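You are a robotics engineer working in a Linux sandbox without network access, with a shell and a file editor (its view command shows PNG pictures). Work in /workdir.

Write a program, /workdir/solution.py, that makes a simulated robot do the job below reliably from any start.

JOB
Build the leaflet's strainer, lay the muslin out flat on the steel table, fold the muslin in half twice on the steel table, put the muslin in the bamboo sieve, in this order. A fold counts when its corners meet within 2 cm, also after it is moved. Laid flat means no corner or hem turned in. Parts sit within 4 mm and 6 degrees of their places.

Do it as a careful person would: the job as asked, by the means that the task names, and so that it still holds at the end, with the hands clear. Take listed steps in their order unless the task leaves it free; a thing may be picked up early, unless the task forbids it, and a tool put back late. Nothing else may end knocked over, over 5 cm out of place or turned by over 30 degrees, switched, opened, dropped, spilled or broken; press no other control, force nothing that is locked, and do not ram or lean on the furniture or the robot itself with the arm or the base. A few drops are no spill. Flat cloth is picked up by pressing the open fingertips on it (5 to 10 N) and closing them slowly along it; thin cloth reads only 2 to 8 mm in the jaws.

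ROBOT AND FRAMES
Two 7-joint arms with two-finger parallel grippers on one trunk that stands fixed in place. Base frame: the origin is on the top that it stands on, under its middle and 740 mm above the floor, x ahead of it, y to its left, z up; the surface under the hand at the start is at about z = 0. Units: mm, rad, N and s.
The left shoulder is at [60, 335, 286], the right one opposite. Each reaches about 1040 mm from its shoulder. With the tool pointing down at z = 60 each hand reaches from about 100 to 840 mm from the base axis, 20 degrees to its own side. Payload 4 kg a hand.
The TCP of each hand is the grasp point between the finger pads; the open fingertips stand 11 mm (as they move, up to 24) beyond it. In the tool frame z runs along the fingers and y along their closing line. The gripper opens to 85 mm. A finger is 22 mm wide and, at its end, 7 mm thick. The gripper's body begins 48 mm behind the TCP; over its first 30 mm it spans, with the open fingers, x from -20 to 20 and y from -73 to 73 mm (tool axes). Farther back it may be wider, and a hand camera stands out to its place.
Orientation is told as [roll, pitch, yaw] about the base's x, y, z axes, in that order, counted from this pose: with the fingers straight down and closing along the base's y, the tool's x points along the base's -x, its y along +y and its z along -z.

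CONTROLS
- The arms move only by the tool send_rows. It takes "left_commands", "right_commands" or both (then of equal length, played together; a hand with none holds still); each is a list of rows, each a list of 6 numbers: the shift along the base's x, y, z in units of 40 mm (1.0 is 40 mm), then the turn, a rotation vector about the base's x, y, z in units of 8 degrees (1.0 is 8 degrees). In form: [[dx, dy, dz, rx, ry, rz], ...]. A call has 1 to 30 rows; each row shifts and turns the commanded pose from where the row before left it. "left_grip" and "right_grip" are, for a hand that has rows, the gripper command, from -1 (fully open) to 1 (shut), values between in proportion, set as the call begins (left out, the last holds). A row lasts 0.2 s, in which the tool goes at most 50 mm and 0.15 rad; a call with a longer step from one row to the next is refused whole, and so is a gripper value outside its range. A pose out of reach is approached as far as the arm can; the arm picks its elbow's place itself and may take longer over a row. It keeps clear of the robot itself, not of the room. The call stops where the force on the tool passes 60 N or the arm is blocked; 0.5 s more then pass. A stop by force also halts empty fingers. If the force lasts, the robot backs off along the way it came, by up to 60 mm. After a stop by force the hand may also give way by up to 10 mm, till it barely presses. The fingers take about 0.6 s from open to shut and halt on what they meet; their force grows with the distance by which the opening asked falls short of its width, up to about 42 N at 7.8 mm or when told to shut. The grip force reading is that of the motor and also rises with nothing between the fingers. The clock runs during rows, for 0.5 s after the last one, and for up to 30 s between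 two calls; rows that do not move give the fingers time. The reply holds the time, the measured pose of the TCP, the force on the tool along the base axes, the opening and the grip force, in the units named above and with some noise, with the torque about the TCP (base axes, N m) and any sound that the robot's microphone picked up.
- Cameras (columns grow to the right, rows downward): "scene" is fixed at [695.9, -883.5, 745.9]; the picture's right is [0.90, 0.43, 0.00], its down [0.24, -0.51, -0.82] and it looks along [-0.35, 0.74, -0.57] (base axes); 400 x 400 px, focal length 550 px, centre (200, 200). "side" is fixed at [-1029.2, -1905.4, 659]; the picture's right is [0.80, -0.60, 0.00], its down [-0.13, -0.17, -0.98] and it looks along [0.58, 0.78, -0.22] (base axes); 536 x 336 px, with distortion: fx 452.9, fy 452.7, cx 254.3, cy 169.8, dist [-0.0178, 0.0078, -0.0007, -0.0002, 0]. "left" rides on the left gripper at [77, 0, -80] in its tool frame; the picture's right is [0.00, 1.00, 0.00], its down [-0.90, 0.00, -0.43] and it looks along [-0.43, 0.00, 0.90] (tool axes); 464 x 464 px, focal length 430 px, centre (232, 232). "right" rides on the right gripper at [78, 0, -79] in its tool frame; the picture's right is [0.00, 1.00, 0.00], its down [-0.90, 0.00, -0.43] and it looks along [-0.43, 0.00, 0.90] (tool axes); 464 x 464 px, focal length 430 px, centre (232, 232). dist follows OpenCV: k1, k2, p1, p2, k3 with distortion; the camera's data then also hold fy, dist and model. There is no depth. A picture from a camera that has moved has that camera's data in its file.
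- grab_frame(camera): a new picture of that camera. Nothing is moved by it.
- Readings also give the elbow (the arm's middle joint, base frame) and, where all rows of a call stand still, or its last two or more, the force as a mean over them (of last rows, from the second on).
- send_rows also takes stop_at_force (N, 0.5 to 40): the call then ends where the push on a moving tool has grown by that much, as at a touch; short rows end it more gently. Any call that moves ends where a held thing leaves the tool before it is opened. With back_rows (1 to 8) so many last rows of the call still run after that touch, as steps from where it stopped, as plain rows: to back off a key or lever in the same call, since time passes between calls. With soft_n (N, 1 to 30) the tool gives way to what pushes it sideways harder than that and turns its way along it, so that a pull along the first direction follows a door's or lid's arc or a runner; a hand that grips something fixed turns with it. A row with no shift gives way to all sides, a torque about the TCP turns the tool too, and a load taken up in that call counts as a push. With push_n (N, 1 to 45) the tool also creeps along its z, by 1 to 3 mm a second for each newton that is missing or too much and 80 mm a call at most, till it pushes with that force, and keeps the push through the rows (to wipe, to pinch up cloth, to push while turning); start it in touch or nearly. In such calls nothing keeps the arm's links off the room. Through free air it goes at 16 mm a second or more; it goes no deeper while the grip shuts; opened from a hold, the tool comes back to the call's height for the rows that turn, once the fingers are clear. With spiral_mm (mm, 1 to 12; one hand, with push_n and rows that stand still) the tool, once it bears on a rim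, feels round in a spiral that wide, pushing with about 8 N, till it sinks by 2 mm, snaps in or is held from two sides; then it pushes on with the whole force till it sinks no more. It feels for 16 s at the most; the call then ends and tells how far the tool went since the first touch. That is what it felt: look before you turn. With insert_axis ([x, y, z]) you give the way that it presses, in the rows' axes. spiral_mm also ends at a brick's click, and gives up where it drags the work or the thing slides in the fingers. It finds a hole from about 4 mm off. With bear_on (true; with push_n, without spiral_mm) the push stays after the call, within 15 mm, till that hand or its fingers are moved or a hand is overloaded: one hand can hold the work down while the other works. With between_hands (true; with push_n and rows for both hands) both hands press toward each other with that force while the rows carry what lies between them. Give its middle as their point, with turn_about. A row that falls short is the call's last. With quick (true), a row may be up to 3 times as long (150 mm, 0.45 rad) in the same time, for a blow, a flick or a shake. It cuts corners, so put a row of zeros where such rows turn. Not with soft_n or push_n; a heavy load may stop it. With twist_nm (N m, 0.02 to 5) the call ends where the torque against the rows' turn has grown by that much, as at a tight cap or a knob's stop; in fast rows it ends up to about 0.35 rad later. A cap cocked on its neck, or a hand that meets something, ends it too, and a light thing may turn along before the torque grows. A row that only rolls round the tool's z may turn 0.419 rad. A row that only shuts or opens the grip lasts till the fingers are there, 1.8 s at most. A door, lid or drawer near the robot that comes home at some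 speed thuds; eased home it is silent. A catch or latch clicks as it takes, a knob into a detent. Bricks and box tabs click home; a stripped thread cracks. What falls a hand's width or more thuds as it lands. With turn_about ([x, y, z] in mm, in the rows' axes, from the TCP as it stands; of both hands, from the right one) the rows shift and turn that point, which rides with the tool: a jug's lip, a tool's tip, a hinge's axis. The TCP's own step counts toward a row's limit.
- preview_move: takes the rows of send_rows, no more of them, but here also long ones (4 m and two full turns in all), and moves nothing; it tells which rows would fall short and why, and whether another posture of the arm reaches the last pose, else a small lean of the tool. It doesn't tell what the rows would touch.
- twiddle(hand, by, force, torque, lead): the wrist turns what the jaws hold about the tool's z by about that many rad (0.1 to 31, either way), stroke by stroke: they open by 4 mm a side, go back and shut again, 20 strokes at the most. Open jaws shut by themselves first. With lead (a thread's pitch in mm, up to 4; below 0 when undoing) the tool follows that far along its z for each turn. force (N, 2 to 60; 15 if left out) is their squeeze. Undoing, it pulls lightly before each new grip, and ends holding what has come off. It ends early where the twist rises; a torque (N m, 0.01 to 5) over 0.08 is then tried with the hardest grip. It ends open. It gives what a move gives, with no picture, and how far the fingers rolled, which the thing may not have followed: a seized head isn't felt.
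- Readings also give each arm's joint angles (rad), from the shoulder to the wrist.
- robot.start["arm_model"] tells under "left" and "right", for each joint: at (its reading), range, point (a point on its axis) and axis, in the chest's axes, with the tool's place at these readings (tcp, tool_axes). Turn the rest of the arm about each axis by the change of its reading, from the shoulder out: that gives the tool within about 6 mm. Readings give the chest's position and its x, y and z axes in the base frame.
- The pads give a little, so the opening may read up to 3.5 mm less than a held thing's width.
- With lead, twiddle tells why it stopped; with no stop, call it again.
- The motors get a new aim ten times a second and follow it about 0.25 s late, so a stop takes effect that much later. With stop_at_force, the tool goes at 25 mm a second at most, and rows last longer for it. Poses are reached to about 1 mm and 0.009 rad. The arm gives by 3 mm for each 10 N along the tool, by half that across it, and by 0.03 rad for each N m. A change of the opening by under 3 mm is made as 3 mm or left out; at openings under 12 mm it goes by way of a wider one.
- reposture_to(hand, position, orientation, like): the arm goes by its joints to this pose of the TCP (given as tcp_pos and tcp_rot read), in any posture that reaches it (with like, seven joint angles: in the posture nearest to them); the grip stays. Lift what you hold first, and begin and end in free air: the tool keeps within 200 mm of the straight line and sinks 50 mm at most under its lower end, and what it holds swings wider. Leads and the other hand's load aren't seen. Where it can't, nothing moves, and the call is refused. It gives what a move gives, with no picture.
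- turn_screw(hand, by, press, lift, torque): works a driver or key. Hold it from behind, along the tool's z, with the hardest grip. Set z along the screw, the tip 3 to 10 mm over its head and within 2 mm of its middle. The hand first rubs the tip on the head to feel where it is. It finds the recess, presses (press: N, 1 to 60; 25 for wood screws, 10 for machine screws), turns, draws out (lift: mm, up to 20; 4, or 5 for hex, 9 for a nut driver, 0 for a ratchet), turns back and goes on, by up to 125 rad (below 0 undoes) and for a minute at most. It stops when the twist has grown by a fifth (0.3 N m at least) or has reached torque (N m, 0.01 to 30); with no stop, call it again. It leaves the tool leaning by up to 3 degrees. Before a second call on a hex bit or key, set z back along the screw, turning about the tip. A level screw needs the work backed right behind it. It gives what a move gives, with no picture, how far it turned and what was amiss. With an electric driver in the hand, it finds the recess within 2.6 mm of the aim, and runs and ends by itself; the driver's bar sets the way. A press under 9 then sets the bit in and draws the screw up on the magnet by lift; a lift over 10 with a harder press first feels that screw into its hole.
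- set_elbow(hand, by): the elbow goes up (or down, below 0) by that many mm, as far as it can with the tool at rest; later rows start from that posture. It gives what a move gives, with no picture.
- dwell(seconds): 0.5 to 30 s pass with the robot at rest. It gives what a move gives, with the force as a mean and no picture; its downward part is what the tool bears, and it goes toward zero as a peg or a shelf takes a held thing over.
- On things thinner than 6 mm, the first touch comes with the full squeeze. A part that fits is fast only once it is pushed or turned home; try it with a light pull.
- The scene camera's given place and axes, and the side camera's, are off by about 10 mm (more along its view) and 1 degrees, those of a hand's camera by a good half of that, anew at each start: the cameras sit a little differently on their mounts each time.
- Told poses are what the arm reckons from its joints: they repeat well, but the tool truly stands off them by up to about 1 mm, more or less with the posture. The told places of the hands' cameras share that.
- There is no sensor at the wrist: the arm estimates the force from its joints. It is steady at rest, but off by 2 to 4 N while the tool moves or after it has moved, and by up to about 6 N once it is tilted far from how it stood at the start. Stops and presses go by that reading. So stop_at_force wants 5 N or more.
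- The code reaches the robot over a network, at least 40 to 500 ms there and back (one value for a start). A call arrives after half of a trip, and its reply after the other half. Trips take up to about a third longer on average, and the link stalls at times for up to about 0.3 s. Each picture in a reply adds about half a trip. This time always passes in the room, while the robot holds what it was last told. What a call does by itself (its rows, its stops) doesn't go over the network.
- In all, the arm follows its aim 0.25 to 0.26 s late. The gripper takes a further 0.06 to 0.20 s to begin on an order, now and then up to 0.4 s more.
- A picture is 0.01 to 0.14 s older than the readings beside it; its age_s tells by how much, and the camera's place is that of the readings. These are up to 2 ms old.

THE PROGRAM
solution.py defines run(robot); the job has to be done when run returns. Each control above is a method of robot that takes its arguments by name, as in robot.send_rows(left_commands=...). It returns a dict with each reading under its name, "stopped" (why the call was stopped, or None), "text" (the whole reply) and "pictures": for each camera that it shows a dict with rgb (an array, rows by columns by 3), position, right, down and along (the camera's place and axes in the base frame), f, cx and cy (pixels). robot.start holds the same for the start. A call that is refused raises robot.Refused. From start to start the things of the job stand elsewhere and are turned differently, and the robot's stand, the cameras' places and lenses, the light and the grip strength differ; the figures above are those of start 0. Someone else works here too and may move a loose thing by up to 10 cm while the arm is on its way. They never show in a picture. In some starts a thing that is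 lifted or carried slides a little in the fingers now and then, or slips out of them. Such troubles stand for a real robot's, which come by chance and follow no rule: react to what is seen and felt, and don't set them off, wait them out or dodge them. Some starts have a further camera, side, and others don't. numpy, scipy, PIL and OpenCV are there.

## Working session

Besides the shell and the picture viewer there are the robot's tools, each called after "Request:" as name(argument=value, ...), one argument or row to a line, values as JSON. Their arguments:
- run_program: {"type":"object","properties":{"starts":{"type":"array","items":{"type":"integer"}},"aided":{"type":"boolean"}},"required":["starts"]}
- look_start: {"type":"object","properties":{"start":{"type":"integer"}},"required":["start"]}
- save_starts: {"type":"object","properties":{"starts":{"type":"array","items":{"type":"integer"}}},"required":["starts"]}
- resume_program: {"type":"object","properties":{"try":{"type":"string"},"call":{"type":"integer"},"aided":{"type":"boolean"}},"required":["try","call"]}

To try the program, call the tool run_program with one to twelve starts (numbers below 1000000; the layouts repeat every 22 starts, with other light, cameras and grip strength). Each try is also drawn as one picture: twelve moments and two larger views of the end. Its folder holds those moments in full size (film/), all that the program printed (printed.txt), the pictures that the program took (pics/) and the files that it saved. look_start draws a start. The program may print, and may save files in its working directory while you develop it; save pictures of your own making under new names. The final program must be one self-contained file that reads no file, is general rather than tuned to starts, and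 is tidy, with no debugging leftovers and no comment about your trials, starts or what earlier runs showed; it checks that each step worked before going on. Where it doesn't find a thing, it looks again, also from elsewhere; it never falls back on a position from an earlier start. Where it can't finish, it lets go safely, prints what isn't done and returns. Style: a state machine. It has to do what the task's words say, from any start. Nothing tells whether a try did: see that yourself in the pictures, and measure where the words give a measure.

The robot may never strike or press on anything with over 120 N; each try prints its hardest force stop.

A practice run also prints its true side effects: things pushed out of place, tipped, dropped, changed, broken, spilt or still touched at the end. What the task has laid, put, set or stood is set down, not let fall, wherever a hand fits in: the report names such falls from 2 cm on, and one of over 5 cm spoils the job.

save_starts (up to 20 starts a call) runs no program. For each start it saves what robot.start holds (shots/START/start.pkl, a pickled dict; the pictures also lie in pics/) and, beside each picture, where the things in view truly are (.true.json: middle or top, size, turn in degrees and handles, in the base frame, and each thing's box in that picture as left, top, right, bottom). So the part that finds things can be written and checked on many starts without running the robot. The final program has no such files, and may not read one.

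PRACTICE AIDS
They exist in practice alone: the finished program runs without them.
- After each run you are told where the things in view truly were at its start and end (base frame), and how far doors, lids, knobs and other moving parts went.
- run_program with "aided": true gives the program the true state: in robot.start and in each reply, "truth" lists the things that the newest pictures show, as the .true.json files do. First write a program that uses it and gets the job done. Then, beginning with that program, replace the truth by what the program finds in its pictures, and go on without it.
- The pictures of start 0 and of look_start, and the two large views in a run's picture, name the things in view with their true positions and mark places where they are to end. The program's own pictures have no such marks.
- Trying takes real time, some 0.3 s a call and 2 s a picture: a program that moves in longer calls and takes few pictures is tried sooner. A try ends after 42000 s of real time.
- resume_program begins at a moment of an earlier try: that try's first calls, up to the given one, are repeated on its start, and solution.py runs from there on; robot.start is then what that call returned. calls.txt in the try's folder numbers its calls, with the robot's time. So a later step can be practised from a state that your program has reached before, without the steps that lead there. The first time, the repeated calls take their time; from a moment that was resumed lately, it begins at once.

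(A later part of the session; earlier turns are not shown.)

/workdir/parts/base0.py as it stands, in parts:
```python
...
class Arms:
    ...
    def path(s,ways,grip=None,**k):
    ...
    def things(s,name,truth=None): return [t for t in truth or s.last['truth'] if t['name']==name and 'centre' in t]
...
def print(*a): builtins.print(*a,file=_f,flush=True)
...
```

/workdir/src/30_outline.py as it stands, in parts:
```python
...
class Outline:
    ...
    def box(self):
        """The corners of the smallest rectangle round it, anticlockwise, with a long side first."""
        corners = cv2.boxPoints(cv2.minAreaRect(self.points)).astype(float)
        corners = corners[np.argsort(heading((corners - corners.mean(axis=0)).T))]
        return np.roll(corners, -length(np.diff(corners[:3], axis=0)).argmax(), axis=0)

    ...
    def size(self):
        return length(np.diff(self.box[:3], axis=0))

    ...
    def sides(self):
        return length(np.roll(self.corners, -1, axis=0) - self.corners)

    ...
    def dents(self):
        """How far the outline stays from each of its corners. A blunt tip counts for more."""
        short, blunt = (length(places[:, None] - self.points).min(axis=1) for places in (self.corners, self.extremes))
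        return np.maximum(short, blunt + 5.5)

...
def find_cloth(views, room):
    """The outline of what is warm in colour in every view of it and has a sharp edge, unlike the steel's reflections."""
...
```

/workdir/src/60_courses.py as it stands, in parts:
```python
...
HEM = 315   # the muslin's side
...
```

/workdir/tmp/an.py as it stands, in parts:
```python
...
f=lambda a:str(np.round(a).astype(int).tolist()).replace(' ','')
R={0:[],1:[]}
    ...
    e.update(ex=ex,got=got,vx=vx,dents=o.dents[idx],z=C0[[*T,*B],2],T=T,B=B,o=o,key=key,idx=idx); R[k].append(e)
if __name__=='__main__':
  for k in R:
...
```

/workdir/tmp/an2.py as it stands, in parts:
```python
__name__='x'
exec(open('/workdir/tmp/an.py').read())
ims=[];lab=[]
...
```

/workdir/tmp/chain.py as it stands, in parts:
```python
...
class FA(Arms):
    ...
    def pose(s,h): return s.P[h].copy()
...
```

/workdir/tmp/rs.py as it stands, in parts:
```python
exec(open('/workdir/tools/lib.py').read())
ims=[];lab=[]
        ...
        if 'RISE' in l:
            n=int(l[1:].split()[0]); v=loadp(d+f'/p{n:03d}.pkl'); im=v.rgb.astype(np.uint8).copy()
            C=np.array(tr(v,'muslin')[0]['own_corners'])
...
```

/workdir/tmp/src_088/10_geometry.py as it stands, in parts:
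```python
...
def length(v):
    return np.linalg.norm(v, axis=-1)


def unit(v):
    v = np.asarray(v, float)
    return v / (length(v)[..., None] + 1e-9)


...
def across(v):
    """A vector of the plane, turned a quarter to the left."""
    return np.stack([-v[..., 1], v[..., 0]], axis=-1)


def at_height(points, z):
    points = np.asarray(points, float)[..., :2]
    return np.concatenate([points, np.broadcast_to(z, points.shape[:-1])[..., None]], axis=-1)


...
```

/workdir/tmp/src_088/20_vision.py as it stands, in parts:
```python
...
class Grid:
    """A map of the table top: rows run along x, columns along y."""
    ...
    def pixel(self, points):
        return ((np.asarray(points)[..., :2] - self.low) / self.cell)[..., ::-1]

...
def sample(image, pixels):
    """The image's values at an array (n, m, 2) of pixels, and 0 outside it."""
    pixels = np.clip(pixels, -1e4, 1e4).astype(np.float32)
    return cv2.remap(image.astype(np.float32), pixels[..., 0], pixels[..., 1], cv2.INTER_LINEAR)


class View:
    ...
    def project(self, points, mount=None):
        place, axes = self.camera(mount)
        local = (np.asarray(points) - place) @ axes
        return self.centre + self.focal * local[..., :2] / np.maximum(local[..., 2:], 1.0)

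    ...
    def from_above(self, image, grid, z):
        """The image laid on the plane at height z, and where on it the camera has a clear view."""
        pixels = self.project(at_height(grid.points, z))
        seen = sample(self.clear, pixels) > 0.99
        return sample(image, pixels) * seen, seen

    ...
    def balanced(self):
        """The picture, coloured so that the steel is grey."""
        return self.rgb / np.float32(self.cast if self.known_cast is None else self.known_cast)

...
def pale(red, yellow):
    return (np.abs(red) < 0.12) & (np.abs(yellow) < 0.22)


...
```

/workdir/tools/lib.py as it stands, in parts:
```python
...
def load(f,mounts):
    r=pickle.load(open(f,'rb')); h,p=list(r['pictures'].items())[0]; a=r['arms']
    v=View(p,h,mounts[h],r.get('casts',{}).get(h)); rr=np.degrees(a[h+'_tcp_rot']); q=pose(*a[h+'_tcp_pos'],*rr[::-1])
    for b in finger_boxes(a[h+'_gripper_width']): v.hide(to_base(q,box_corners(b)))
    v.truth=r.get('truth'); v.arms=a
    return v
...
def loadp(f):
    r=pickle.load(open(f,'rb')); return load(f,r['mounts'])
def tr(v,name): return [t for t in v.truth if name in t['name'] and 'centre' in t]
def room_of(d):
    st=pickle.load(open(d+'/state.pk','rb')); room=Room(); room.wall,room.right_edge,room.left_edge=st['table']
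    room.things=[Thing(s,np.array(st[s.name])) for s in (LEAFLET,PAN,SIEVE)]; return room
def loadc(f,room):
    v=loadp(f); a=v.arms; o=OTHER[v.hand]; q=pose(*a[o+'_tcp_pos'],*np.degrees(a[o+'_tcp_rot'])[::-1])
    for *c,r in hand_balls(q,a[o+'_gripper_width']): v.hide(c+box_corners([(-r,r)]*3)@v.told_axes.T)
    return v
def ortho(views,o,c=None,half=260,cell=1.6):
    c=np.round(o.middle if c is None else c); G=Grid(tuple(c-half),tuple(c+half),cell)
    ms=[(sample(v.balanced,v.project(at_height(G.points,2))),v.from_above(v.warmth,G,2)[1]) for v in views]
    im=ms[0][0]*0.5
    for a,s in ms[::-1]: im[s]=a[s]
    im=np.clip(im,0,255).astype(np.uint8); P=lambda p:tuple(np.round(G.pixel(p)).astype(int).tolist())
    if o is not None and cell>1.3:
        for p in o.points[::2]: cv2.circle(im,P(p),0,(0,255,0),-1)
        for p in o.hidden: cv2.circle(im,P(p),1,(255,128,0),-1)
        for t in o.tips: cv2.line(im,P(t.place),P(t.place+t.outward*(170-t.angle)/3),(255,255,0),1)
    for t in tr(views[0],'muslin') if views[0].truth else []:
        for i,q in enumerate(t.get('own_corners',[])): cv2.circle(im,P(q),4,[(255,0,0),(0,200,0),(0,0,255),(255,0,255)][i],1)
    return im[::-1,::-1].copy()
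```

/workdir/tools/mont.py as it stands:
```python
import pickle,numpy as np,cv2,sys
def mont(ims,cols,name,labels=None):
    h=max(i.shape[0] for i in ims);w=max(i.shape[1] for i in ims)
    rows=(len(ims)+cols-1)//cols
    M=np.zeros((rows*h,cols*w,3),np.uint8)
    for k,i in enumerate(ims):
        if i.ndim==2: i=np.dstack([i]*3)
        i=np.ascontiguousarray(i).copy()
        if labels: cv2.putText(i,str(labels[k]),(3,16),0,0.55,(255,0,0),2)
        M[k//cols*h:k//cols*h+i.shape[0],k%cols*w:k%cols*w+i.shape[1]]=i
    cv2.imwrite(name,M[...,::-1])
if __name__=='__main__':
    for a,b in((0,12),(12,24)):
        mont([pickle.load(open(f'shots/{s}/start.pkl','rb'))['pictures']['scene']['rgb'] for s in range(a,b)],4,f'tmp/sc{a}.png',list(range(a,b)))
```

View /workdir/tmp/v.png

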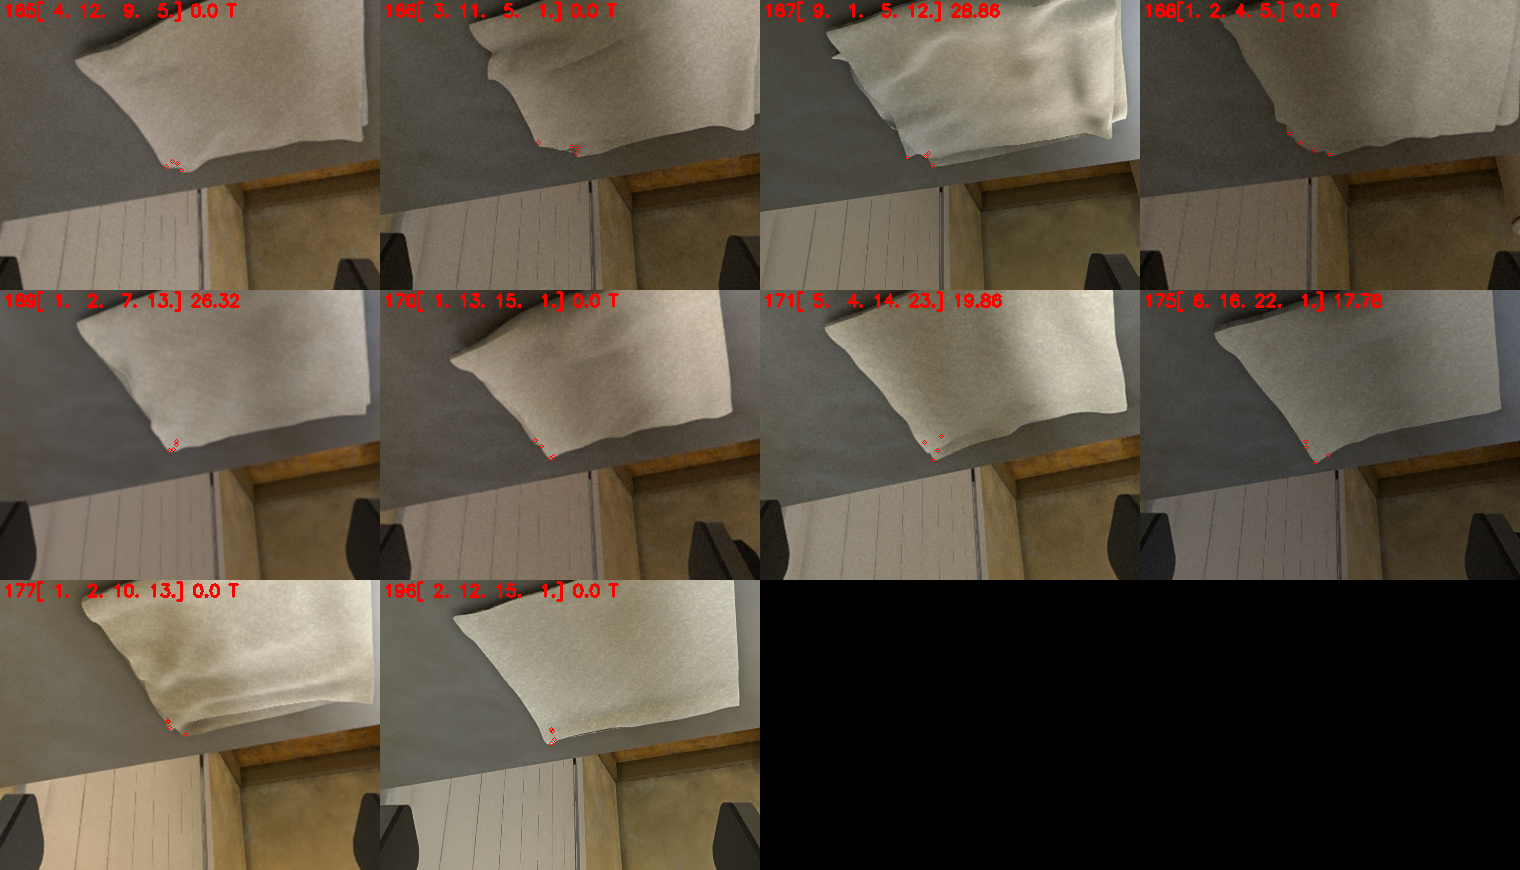

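```bash
cd /workdir; python3 tools/ds.py 088 089; cat > tmp/an7.py <<'E'
exec(open('/workdir/tmp/an.py').read().replace("__main__","x"))
rows=[]
for e in R[0]:
    o=e['o']; E=e['ends']; u=unit(E[0]-E[1]); v=across(u); A=np.array([u,v])
    Q=(o.extremes-E.mean(0))@A.T; Qm=np.c_[Q[:,0],abs(Q[:,1])][e['idx']]; vx=Qm[:2]-Qm[2:]
    s=Outline(e['o1'][0],[])
    if not 0.4<s.area/HEM**2<0.6: continue
    X=s.extremes; C=e['C1']; op=unit(C[:,:2].mean(0)-s.middle); w=-across(op)
    B=np.array([unit(s.box[1]-s.box[0]),unit(s.box[2]-s.box[1])]); B*=np.sign([B[0]@w,B[1]@op])[:,None]
    P=(X-s.middle)@B.T; idx=[np.argmax(P@q) for q in ((-1,1),(1,1),(-1,-1),(1,-1))]; P=P[idx]
    cr=unit(P[3]-P[2]); P=P@np.array([cr,across(cr)]).T
    out=np.array([P[2,0]-P[0,0],P[1,0]-P[3,0]]); wid=P[:2,1]-P[2:,1]-154
    rows.append((length(e['got']).max(),e['key'][0][:3],e['key'][0][-3:],'got',f(e['got']),'vis',f(vx),'out',f(out),'wid',f(wid),'cr',f(P[3,0]-P[2,0]-HEM),'op',f(P[1,0]-P[0,0]-HEM),'d0',f(e['dents']),'d1',f(s.dents[idx][:2]),'sh',f(HEM-o.sides.min())))
for r in sorted(rows)[::-1]: print(round(r[0]),*r[1:])
E
python3 tmp/an7.py | awk 'NR<=48 || NR%3==0'; python3 tmp/an7.py | wc -l
```

```text
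62
28 079 150 got [[-7,-27],[-11,2]] vis [[-12,-16],[-10,-2]] out [-4,10] wid [11,0] cr -2 op 4 d0 [10,9,7,12] d1 [9,10] sh 19
27 088 163 got [[-19,-4],[-14,23]] vis [[-20,-4],[-11,9]] out [9,8] wid [0,8] cr -1 op 16 d0 [8,8,10,11] d1 [9,18] sh 13
22 088 156 got [[-12,-19],[-17,-12]] vis [[-18,-9],[-20,-10]] out [7,5] wid [2,2] cr 0 op 12 d0 [9,13,19,9] d1 [21,8] sh 19
21 079 144 got [[-1,-21],[2,-21]] vis [[1,4],[10,-9]] out [2,-2] wid [9,12] cr 0 op 0 d0 [9,9,8,8] d1 [10,9] sh 15
19 089 166 got [[-16,11],[-3,-1]] vis [[-6,1],[1,-1]] out [6,3] wid [1,2] cr -4 op 5 d0 [10,9,11,6] d1 [8,7] sh 18
19 089 167 got [[-17,-9],[-13,4]] vis [[-5,-2],[13,2]] out [8,4] wid [-2,3] cr -5 op 7 d0 [9,9,13,7] d1 [15,10] sh 18
17 088 157 got [[14,-9],[3,1]] vis [[3,1],[3,4]] out [0,3] wid [1,0] cr 0 op 3 d0 [21,7,14,7] d1 [12,8] sh 7
14 089 168 got [[14,0],[5,0]] vis [[6,-2],[2,2]] out [6,8] wid [1,2] cr -7 op 6 d0 [11,7,11,9] d1 [9,7] sh 17
14 079 153 got [[-2,-8],[-8,11]] vis [[6,6],[5,2]] out [1,3] wid [0,1] cr -2 op 2 d0 [9,10,13,9] d1 [11,15] sh 9
14 079 142 got [[-1,-10],[13,-4]] vis [[-5,-6],[-11,1]] out [9,-1] wid [3,2] cr -4 op 3 d0 [13,8,8,7] d1 [13,9] sh 14
13 089 171 got [[-5,0],[11,7]] vis [[-3,-1],[6,1]] out [-5,7] wid [-1,-12] cr -4 op -2 d0 [7,8,9,14] d1 [6,9] sh 18
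13 088 160 got [[-8,-10],[-4,3]] vis [[-17,-7],[2,-1]] out [14,4] wid [0,-5] cr -9 op 9 d0 [9,9,14,9] d1 [13,9] sh 21
12 079 147 got [[1,-2],[12,2]] vis [[-3,6],[13,11]] out [3,5] wid [3,0] cr -3 op 4 d0 [10,8,9,11] d1 [10,10] sh 17
12 089 177 got [[12,1],[3,1]] vis [[12,-4],[6,4]] out [4,2] wid [2,2] cr -4 op 1 d0 [9,8,8,9] d1 [8,7] sh 12
12 088 158 got [[0,4],[6,-10]] vis [[7,2],[18,-14]] out [-1,9] wid [3,-4] cr -4 op 4 d0 [8,11,11,7] d1 [7,13] sh 16
12 079 149 got [[-2,-6],[-10,-6]] vis [[-8,-10],[-13,-2]] out [4,4] wid [2,2] cr -3 op 4 d0 [11,10,9,7] d1 [12,8] sh 19
11 089 167 got [[-11,-3],[-9,0]] vis [[-5,2],[-2,-1]] out [8,4] wid [-4,1] cr 1 op 13 d0 [9,8,10,9] d1 [11,9] sh 21
11 088 162 got [[-7,4],[-9,-7]] vis [[4,6],[-2,-7]] out [7,1] wid [1,0] cr 0 op 9 d0 [9,12,7,15] d1 [8,7] sh 13
11 079 148 got [[-6,-5],[-11,-3]] vis [[-2,-1],[-2,-4]] out [3,2] wid [-1,-2] cr -1 op 4 d0 [9,12,9,8] d1 [9,8] sh 11
11 079 151 got [[-5,-2],[-8,-7]] vis [[-7,-5],[-6,-7]] out [2,5] wid [2,-5] cr 0 op 7 d0 [8,11,12,8] d1 [8,7] sh 15
10 089 196 got [[-10,3],[-2,-3]] vis [[-7,1],[4,-1]] out [-2,-1] wid [3,-1] cr 2 op -1 d0 [9,11,9,6] d1 [7,10] sh 15
9 089 170 got [[-9,-2],[-6,0]] vis [[-1,0],[2,0]] out [0,0] wid [-4,0] cr 4 op 5 d0 [11,9,11,9] d1 [8,8] sh 12
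9 088 163 got [[6,-7],[-1,-7]] vis [[2,0],[-1,6]] out [3,2] wid [-1,0] cr -4 op 1 d0 [12,13,9,9] d1 [6,13] sh 11
9 079 146 got [[-7,-6],[-7,-1]] vis [[1,-3],[-3,-2]] out [6,6] wid [-1,2] cr -6 op 6 d0 [8,11,10,10] d1 [12,10] sh 13
9 088 154 got [[6,-4],[7,-5]] vis [[8,-4],[11,-8]] out [2,2] wid [2,2] cr -2 op 3 d0 [9,10,9,8] d1 [8,11] sh 12
8 089 173 got [[-4,7],[-4,-3]] vis [[-3,1],[-2,-1]] out [7,5] wid [2,-2] cr -1 op 11 d0 [7,7,7,7] d1 [7,7] sh 14
8 088 159 got [[0,-2],[0,-8]] vis [[2,-2],[6,-7]] out [3,0] wid [-1,1] cr -5 op -2 d0 [8,9,10,11] d1 [8,10] sh 13
6 089 165 got [[-2,-1],[-2,-6]] vis [[0,-1],[3,1]] out [5,-1] wid [2,1] cr 0 op 5 d0 [9,9,11,7] d1 [9,8] sh 10
6 088 161 got [[-6,-1],[3,-5]] vis [[-14,-1],[3,-5]] out [2,3] wid [4,1] cr 2 op 6 d0 [9,9,7,8] d1 [9,11] sh 21
6 088 155 got [[6,1],[-2,-4]] vis [[10,-1],[2,-4]] out [1,-3] wid [2,1] cr 2 op -1 d0 [7,10,12,9] d1 [9,8] sh 21
6 088 159 got [[-3,-3],[4,-4]] vis [[-1,-2],[9,-8]] out [0,3] wid [2,1] cr 0 op 2 d0 [9,9,8,10] d1 [9,10] sh 15
5 089 169 got [[3,-4],[-1,-3]] vis [[3,-1],[2,1]] out [1,1] wid [2,2] cr -1 op 0 d0 [10,11,8,8] d1 [8,7] sh 15
4 089 175 got [[-2,4],[-3,0]] vis [[-2,1],[-3,-1]] out [6,2] wid [-1,-2] cr 0 op 8 d0 [8,8,8,10] d1 [7,8] sh 16
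33
```

```bash
cd /workdir; cat tmp/an6.py; ls runs | cut -c1-3 | uniq -c | awk '{printf "%s:%s ",$2,$1}' | cut -c200-; ls -la tmp/*.pk; df -h /workdir | tail -1
```

```text
__name__='x'
exec(open('/workdir/tmp/an.py').read())
rows=[]
for e in R[0]:
    o=e['o']; room=room_of(e['d']); VS=[loadc(x,room) for x in e['o0'][1]]
    for X,d in zip(o.extremes,o.dents):
        j=length(e['C0'][:,:2]-X).argmin(); rows.append((e['C0'][j,2],length(o.points-X).min(),d,length(e['C0'][j,:2]-X)))
rows=np.array(sorted(rows))
for lo,hi in ((0,3),(4,9),(10,30)):
    r=rows[(rows[:,0]>=lo)&(rows[:,0]<=hi)]; print(lo,hi,len(r),f(np.sort(r[:,1])), f(np.sort(r[:,3])))
35:1 036:1 037:1 038:12 039:1 040:1 041:1 042:12 043:1 044:1 045:1 046:12 047:12 048:12 049:12 050:1 051:12 052:1 053:1 054:1 055:1 056:1 057:1 058:1 059:1 060:1 061:1 062:1 063:1 064:1 065:1 066:1 067:1 068:1 069:12 070:1 071:1 072:1 073:12 074:1 075:1 076:1 077:1 078:1 079:12 080:1 081:1 082:1 083:1 084:1 085:1 086:1 087:1 088:12 089:12 
-rw-r--r-- 1 agent agent    42674 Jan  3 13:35 tmp/dents.pk
-rw-r--r-- 1 agent agent   514880 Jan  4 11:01 tmp/ds.pk
-rw-r--r-- 1 agent agent 36971394 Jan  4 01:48 tmp/tables.pk
/dev/vda        252G   19G   63G  23% /
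```

```bash
cd /workdir; cat > tools/pks.py <<'E'
# dataset of packets: pks.py RUN... -> tmp/pks.pk
exec(open('/workdir/tools/lib.py').read())
import json,os
P=pickle.load(open('/workdir/tmp/pks.pk','rb')) if os.path.exists('/workdir/tmp/pks.pk') else {}
for d in sorted(sum((glob.glob(f'/workdir/runs/{a}*') for a in sys.argv[1:]),[])):
    if not os.path.exists(d+'/state.pk'): continue
    room=room_of(d); fresh=False
    for l in open(d+'/log.txt'):
        b=l.split('] ',1)[-1]; m=re.search(r'\[\[[-\d, \[\]]*?\]\]',b)
        if b.startswith('STATE FOLD'): fresh=True
        if b.startswith('LOOK') and m and fresh:
            fresh=False; C=np.array(json.loads(m[0]),float); n=int(l[1:].split()[0]); key=(d[-12:],n)
            if np.ptp(C,axis=0).max()>90 or key in P: continue
            k=int(b.split()[1]); fs=[x for x in sorted(glob.glob(d+'/p*.pkl'),key=lambda x:int(x.split('/p')[-1][:-4])) if int(x.split('/p')[-1][:-4])<=n][-k:]
            o=find_cloth([loadc(x,room) for x in fs],room); P[key]=dict(points=o.points,C=C,fs=fs,d=d)
pickle.dump(P,open('/workdir/tmp/pks.pk','wb')); print(len(P))
E
python3 tools/pks.py 042 046 047 048 049 051 069 07 08; cat > tmp/an8.py <<'E'
exec(open('/workdir/tools/lib.py').read())
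PK=pickle.load(open('/workdir/tmp/pks.pk','rb'))
f=lambda a:str(np.round(a).astype(int).tolist()).replace(' ','')
rows=[]
for key,e in PK.items():
    o=Outline(e['points'],[]); C=e['C']; X=o.extremes; k=length(X-C[:,:2].mean(0)).argmin(); X=np.roll(X,-k,axis=0)
    ex=length(np.roll(X,-1,axis=0)-X)-154; D=C[:,None]-C
    A=unit(X[0]-X[[1,3]]); L=np.c_[(C[:,:2]-X[0])@A.T,C[:,2]]; L=L[np.argsort(L[:,2])]
    ok=ex.max()<10.5 and (ex+np.roll(ex,1)).max()<14.5 and o.area>0.88*o.size.prod()
    rows.append((length(D[...,:2]).max(),length(D).max(),key[0][:3],key[0][-3:],'OK' if ok else '--',f(ex),'dent',f(o.dents[k]),f(length(o.points-X[0]).min()),'diag',f(length(X[:2]-X[2:])-218),f(L)))
if __name__=='__main__':
  for r in sorted(rows):
    if r[0]<27 or r[4]=='OK': print(round(r[0]),round(r[1]),*r[2:])
E
python3 tmp/an8.py
```

```text
75
3 14 089 196 OK [5,4,5,-1] dent 9 3 diag [3,6] [[-2,-2,1],[-2,0,2],[-4,-2,12],[-1,-1,15]]
5 9 079 147 OK [5,-2,5,0] dent 10 4 diag [0,5] [[-3,-4,4],[2,-3,5],[-2,0,7],[-1,-3,13]]
5 12 088 159 OK [4,1,4,4] dent 11 6 diag [2,6] [[-4,-7,1],[0,-6,2],[-2,-6,10],[1,-6,12]]
7 13 051 114 OK [-1,-2,5,-3] dent 9 3 diag [1,-2] [[-5,-9,5],[1,-6,7],[-6,-4,13],[-1,-3,16]]
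9 15 089 169 OK [5,1,1,2] dent 9 4 diag [2,4] [[-4,-3,1],[-3,-1,2],[-1,-1,7],[0,-9,13]]
10 24 /04 t55 OK [3,5,-3,3] dent 10 5 diag [3,2] [[2,-3,1],[-5,0,1],[1,-2,12],[-7,-9,23]]
12 12 079 151 OK [5,2,3,6] dent 12 6 diag [7,5] [[-2,-11,1],[-6,0,4],[-1,-7,6],[0,-7,9]]
13 13 089 165 OK [7,5,0,5] dent 13 8 diag [10,2] [[-7,-3,4],[-6,-10,5],[-1,-10,9],[-11,-3,12]]
14 14 088 159 OK [10,5,1,4] dent 15 10 diag [8,5] [[0,-10,6],[-11,-5,7],[-1,-11,7],[-9,0,8]]
14 16 079 148 OK [2,-2,2,3] dent 9 4 diag [-1,4] [[0,-11,1],[-7,1,3],[-2,-2,14],[-3,-3,15]]
14 29 088 160 OK [6,-1,0,-4] dent 14 8 diag [2,-2] [[0,-10,1],[-8,1,6],[-2,-9,8],[-10,-6,28]]
15 29 079 153 OK [7,-5,9,-1] dent 15 10 diag [-3,10] [[-14,2,1],[-4,-7,2],[-5,-7,18],[-7,-11,26]]
16 16 /04 t85 OK [5,2,-5,2] dent 9 4 diag [-1,3] [[-7,1,9],[-8,-5,9],[-5,-1,9],[-4,-14,11]]
16 16 088 162 OK [6,1,1,3] dent 12 7 diag [5,3] [[0,-12,5],[-9,1,8],[-7,-6,13],[-5,-3,15]]
16 21 089 171 OK [8,1,2,-4] dent 11 5 diag [3,2] [[-15,-8,4],[1,-6,5],[-9,-3,14],[-6,-4,23]]
17 20 088 161 OK [10,0,2,3] dent 14 8 diag [4,6] [[2,-14,1],[1,-13,2],[-3,-7,7],[-10,-2,12]]
17 23 /04 t95 OK [5,4,5,3] dent 13 8 diag [7,4] [[-7,-8,2],[1,-7,3],[-16,-9,19],[-14,-3,20]]
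17 22 051 108 OK [9,5,0,-1] dent 10 4 diag [7,1] [[-25,-3,1],[-19,-4,3],[-8,-2,14],[-15,-6,19]]
18 21 089 170 OK [8,2,4,3] dent 10 5 diag [6,5] [[1,-3,1],[2,-14,1],[-10,0,13],[-7,-2,15]]
19 19 088 154 -- [10,6,-2,12] dent 18 12 diag [11,6] [[-1,-14,1],[-1,-16,2],[-9,-15,4],[-11,-1,4]]
19 20 088 163 -- [7,1,1,8] dent 17 11 diag [5,6] [[-2,-17,1],[-4,-18,2],[-9,0,6],[-7,-18,13]]
19 22 /04 t81 OK [4,1,7,2] dent 16 11 diag [9,0] [[-1,-12,9],[-16,0,11],[-18,-15,15],[-19,-12,22]]
19 22 079 149 -- [5,3,4,12] dent 16 10 diag [11,7] [[-9,0,4],[-2,-14,7],[2,-16,11],[-3,-17,17]]
20 28 /04 t88 -- [2,7,7,8] dent 15 9 diag [6,10] [[0,-10,1],[-9,-2,2],[-19,-7,7],[-13,-22,22]]
20 27 /04 t56 OK [6,5,5,3] dent 17 12 diag [7,5] [[-14,-10,1],[-14,-4,10],[-13,0,12],[-2,-17,24]]
20 20 089 177 -- [11,4,2,9] dent 16 11 diag [10,8] [[2,-12,1],[0,-13,2],[-10,-1,10],[-4,-20,13]]
20 25 089 175 OK [8,3,4,0] dent 11 5 diag [7,2] [[1,-7,1],[1,-4,6],[-18,0,16],[-7,-3,22]]
20 33 069 119 -- [-2,11,-1,5] dent 7 1 diag [5,4] [[-2,-19,1],[-9,-16,2],[1,1,10],[-10,-16,33]]
21 29 /04 t82 OK [-1,0,3,7] dent 14 8 diag [5,1] [[0,-8,1],[-11,-13,8],[-21,-12,16],[-14,1,25]]
21 26 /04 t87 -- [0,17,0,6] dent 11 6 diag [10,6] [[-7,-9,3],[-1,-1,8],[-17,-16,18],[-14,-17,24]]
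22 23 079 142 -- [14,1,5,5] dent 10 5 diag [9,8] [[1,-7,1],[1,-5,4],[-21,-4,6],[-11,-2,8]]
23 23 /04 t83 OK [4,7,-2,2] dent 10 5 diag [4,4] [[-3,1,1],[2,-4,1],[-17,-13,1],[-20,-11,7]]
23 23 079 144 -- [14,2,13,2] dent 9 4 diag [11,11] [[-23,-3,1],[-1,-2,8],[-4,-1,10],[-24,-3,11]]
24 29 /04 t57 OK [6,4,3,0] dent 9 3 diag [5,4] [[-1,-2,1],[-5,0,2],[-8,-20,4],[-24,-2,18]]
24 27 088 157 -- [15,-1,3,11] dent 20 15 diag [11,9] [[-15,0,1],[-1,-19,1],[-3,-18,2],[-19,-20,19]]
26 32 069 125 OK [4,4,2,5] dent 12 6 diag [7,3] [[-3,-3,3],[-2,-1,4],[1,-17,6],[-18,0,25]]
26 27 079 146 -- [6,5,2,15] dent 21 16 diag [13,6] [[-15,-3,2],[0,-22,5],[-1,-25,5],[-7,-25,15]]
26 31 /04 t46 OK [4,5,-5,1] dent 8 3 diag [-1,4] [[1,-1,1],[1,-3,8],[-2,-7,9],[-25,3,19]]
28 29 /04 t54 OK [3,3,8,3] dent 12 7 diag [9,3] [[1,-10,1],[-6,2,5],[4,-24,11],[-11,-18,13]]
30 30 069 123 OK [0,6,2,5] dent 10 4 diag [4,5] [[-16,-3,4],[2,-14,6],[-4,2,6],[-2,-28,7]]
31 31 /04 t77 OK [2,2,3,5] dent 14 8 diag [7,1] [[0,-12,10],[-10,-6,10],[-27,-27,13],[-15,-7,16]]
32 36 051 116 OK [-6,-3,-1,1] dent 18 12 diag [-1,-6] [[-36,-11,2],[-5,-17,14],[-8,-11,16],[-5,-10,21]]
34 35 051 117 OK [-1,4,5,-1] dent 13 8 diag [5,-1] [[-34,2,4],[-1,-7,13],[-19,1,13],[-16,-7,20]]
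38 44 /04 t97 OK [3,-9,4,-6] dent 19 14 diag [0,-6] [[-10,-53,1],[-16,-23,2],[-4,-27,6],[-28,-20,24]]
39 39 /04 t49 OK [2,3,0,7] dent 20 14 diag [8,0] [[-14,0,1],[-1,-18,1],[-6,-15,2],[1,-35,3]]
43 43 069 122 OK [5,8,1,7] dent 31 26 diag [11,2] [[-31,0,1],[-10,-36,3],[-25,0,11],[-1,-25,11]]
45 45 069 127 OK [2,4,9,1] dent 9 4 diag [6,5] [[-3,1,2],[-44,-14,3],[-26,-23,3],[-10,1,3]]
47 50 /04 t73 OK [-7,-6,-7,6] dent 19 13 diag [0,-10] [[-44,-11,5],[-42,2,5],[-5,-11,8],[-5,-25,21]]
48 58 /04 t86 OK [10,1,-7,1] dent 15 8 diag [2,1] [[-14,0,3],[-4,-4,9],[-15,-16,9],[-52,-7,41]]
49 49 073 140 OK [-2,-1,-1,5] dent 13 7 diag [-6,6] [[-44,-23,1],[-6,-47,3],[-1,-6,5],[-26,-47,10]]
69 69 069 128 OK [7,7,-3,-1] dent 7 2 diag [7,-1] [[-23,-36,2],[0,2,5],[-12,0,9],[-36,-57,12]]
69 69 049 102 OK [-4,-2,7,-4] dent 17 12 diag [-2,0] [[-6,-6,1],[-67,-2,2],[1,-17,7],[-26,-9,8]]
69 70 /04 t98 OK [-6,-8,5,6] dent 17 4 diag [-5,3] [[12,-67,3],[-6,-7,8],[-32,-35,8],[-2,1,12]]
```

```bash
cd /workdir; grep -A7 'pinched \[1.8, 7.7' runs/089_start173/log.txt | cut -c1-420; grep -A7 'pinched \[1.6, 8.4' runs/089_start177/log.txt | cut -c1-420; sed -n '180,186p' runs/089_start177/calls.txt | cut -c1-300; grep -h -E '\] (pan|panfit) ' runs/089_start16[5-9]/log.txt | grep -E 'panfit|83|82|84' | cut -c1-220 | tail -22
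```

```text
[255 t637 r2176] pinched [1.8, 7.7] [([1.3, 0.1]), ([0.4, 2.4])]
[256 t638 r2186]    ! send_rows ['stopped in row 4 (right hand): the held thing left the tool; the commanded pose is now the measured one']
[260 t644 r2210] SETBACK stopped in row 4 (right hand): the held thing left the tool; the commanded pose is now the measured one
[262 t650 r2216] STATE ASSESS
[265 t654 r2220] LOOK 2 0.84 [316.  257.  312.2 277.4] [ 7.9 11.2  7.6 12.1] [327.  246.7] [([[169, 116, 9], [482, 111, 12], [493, 365, 1], [191, 398, 1]], 24.0, 0.84, [254, 283, 304, 313, 409, 409])]
[265 t654 r2220] STATE SMOOTH
[265 t654 r2220] PASS 0
[270 t673 r2282] stroke stopped in row 30 (right hand): the force on the tool changed by as much as was asked; the commanded pose now lies on the row's line, as far along as the tool got right [183.6 214.3  24.  355.8   0.    0. ] [ 3.2 17.3  3.9  0.3 -0.5  0.7] [-1.   3.8 -0.5] [ 0.3 -4.3 13.3]
[180 t382 r1284] pinched [1.6, 8.4] [([ 2.2, -0.1]), ([-0.4,  3.2])]
[181 t383 r1302]    ! send_rows ['stopped in row 5 (right hand): the held thing left the tool; the commanded pose is now the measured one']
[185 t388 r1332] SETBACK stopped in row 5 (right hand): the held thing left the tool; the commanded pose is now the measured one
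[187 t394 r1337] STATE ASSESS
[196 t401 r1348] LOOK 6 0.84 [310.8 261.  299.6 300.3] [19.1 12.8  7.4 10.8] [299.8 300.8] [([[457, 434, 1], [460, 184, 1], [160, 148, 2], [163, 450, 1]], 29.0, 0.85, [250, 294, 302, 302, 399, 412])]
[196 t401 r1348] STATE SMOOTH
[196 t401 r1348] PASS 0
[200 t414 r1400] stroke None right [229.7 172.9  24.  274.8   0.    0. ] [0.8 0.4 1.7 0.2 0.  0.1] [ 2.   1.3 -1.5] [-2.1  1.4 11.9]
180 381.6 s send_rows
181 383.1 s send_rows
182 384.7 s send_rows
183 385.8 s send_rows
184 387.0 s send_rows
185 388.1 s send_rows
186 389.5 s send_rows
[277 t727 r2115] panfit [ 340.2 -319.7    0.     0.4   -0.     0. ] 0.35 1.0
[24 t64 r79] panfit [ 339.5 -320.1    0.     0.    -0.     0. ] 2.0 0.92
[45 t116 r139] held [(([ 340.6, -374.8,  113.3,  179.6,    0.7,    0. ]), (0.82)), (([ 340.6, -374.8,  113.3,  179.6,    0.7,    0. ]), (0.82))] expected [ 340.  -374.9  114.8  179.6    0.3    0. ] pan [ 339.6 -320.1] 0.
[54 t130 r156] panfit [ 339.7 -320.     0.     0.    -0.     0. ] 1.84 0.94
[76 t169 r202] panfit [ 339.7 -319.8    0.     0.    -0.     0. ] 1.85 0.94
[107 t234 r284] panfit [ 339.7 -320.1    0.     0.    -0.     0. ] 1.71 0.97
[107 t234 r284] pan [ 339.7 -320.1    0.     0.    -0.     0. ] [(([ 339. , -264.9,   66.7,   -0.1,    0. ,   -0. ]), (0.97)), (([ 340.8, -374.8,   66.7,    0. ,    0.1,    0. ]), (0.94))] [([340.0, -320.0, 38.0], 0.0, 0
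[135 t289 r352] panfit [ 339.6 -319.9    0.    -0.    -0.     0. ] 0.35 1.0
[135 t289 r352] pan [ 339.6 -319.9    0.    -0.    -0.     0. ] [(([ 339. , -264.9,   66.7,   -0.1,    0. ,   -0. ]), (0.97)), (([ 340.8, -374.8,   66.7,    0. ,    0.1,    0. ]), (0.94)), (([ 340.2, -319.2,   83.1,    0
[340 t857 r2948] panfit [ 339.4 -319.9    0.     0.1   -0.     0. ] 0.35 1.0
[25 t70 r87] panfit [ 339.9 -320.4   -0.     0.1    0.     0. ] 2.0 0.9
[55 t135 r167] panfit [ 340.  -320.4   -0.     0.1   -0.    -0. ] 1.85 0.93
[87 t211 r257] panfit [ 340.1 -320.6   -0.     0.1   -0.    -0. ] 1.7 0.97
[115 t269 r330] panfit [ 340.2 -321.2   -0.     0.1   -0.    -0. ] 0.35 1.0
[115 t269 r330] pan [ 340.2 -321.2   -0.     0.1   -0.    -0. ] [(([ 339.7, -265.4,   66.3,    0.1,    0.1,    0. ]), (0.92)), (([ 340.3, -375.7,   67. ,    0.1,    0.2,    0. ]), (0.79)), (([ 341.1, -320.8,   83.5,    0
[264 t699 r2507] panfit [ 340.2 -321.    -0.     0.1   -0.    -0. ] 0.35 1.0
[24 t57 r72] panfit [ 339.3 -370.2   -0.    -0.1   -0.     0. ] 2.0 0.9
[54 t117 r146] panfit [ 339.1 -370.    -0.    -0.2   -0.     0. ] 1.85 0.93
[85 t176 r221] panfit [ 339.2 -370.2    0.    -0.2   -0.     0. ] 1.7 0.97
[115 t233 r291] panfit [ 339.4 -370.2    0.    -0.1   -0.     0. ] 0.35 1.0
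[115 t233 r291] pan [ 339.4 -370.2    0.    -0.1   -0.     0. ] [(([ 340.1, -315. ,   67.1,   -0.3,    0.2,    0. ]), (0.94)), (([ 339.9, -425.6,   66.8,   -0.4,    0. ,    0. ]), (0.78)), (([ 340.7, -368.7,   84.2,   -0
[228 t516 r1754] panfit [ 339.3 -370.1    0.    -0.1   -0.     0. ] 0.35 1.0
```

```bash
cd /workdir; cat > tmp/ins.py <<'E'
exec(open('/workdir/tools/lib.py').read())
import json,os
f=lambda a:str(np.round(a).astype(int).tolist()).replace(' ','')
ims=[];lab=[]
for d in sorted(sum((glob.glob(f'/workdir/runs/{a}*') for a in sys.argv[1:]),[])):
    for l in open(d+'/log.txt'):
        if '] END' in l:
            n=int(l[1:].split()[0]); v=loadp(d+f'/p{n:03d}.pkl'); sv=room_of(d).things[2]
            c=np.round(sv.pose[:2]); G=Grid(tuple(c-120),tuple(c+120),1.0)
            im=np.clip(v.from_above(v.balanced[...,0],G,91)[0],0,255)
            im=np.clip(sample(v.balanced,v.project(at_height(G.points,91))),0,255).astype(np.uint8)
            m=np.uint8(v.from_above(pale(*v.tint),G,91)[0]>0.5); m=cv2.morphologyEx(m,cv2.MORPH_OPEN,np.ones((3,3)))
            cv2.drawContours(im,cv2.findContours(m,cv2.RETR_LIST,cv2.CHAIN_APPROX_NONE)[0],-1,(0,255,0),1)
            T=tr(v,'muslin') if v.truth else []
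            g=''
            if T:
                C=np.array(T[0]['own_corners']); D=C[:,None]-C; g=f'{length(D[...,:2]).max():.0f}/{length(D).max():.0f}'
                for p in G.pixel(C): cv2.circle(im,tuple(int(x) for x in p),2,(255,0,0),1)
            ims.append(im); lab.append(d[-3:]+' '+g)
mont(ims,7,'/workdir/tmp/v.png',lab)
E
python3 tmp/ins.py 079 088 089
```

```text
(no output)
```

View /workdir/tmp/v.png

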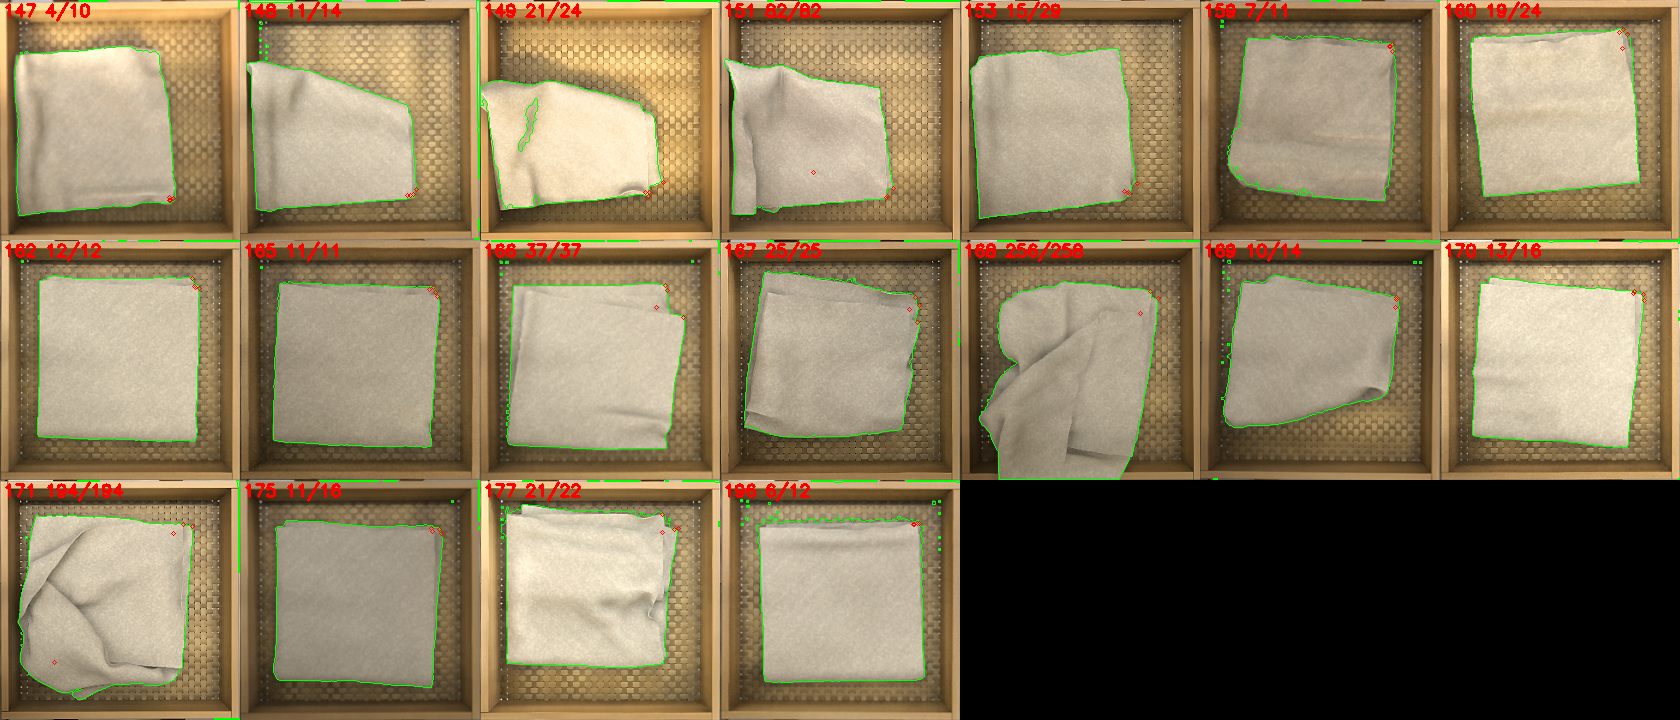

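```bash
cd /workdir; cat > tmp/f2.py <<'E'
exec(open('/workdir/tools/lib.py').read())
DS=pickle.load(open('/workdir/tmp/ds.pk','rb'))
ims=[];lab=[]
for a in sys.argv[1:]:
    e=[e for k,e in DS.items() if k[0].endswith(a) and e['k']==1][-1]; room=room_of(e['d'])
    for key,half in (('o0',175),('o1',110)):
        o=Outline(e[key][0],[]); VS=[loadc(x,room) for x in e[key][1]]
        for v in VS[:2]:
            im=ortho([v],o,half=half,cell=half/190); g=im.astype(np.float32); lo,hi=np.percentile(g,(20,99.8)); im=np.clip((g-lo)/(hi-lo)*255,0,255).astype(np.uint8)
            ims.append(cv2.resize(im,(380,380))); lab.append(a)
mont(ims,4,'/workdir/tmp/v.png',lab)
E
python3 tmp/f2.py 166 168 167 177
```

```text
(no output)
```

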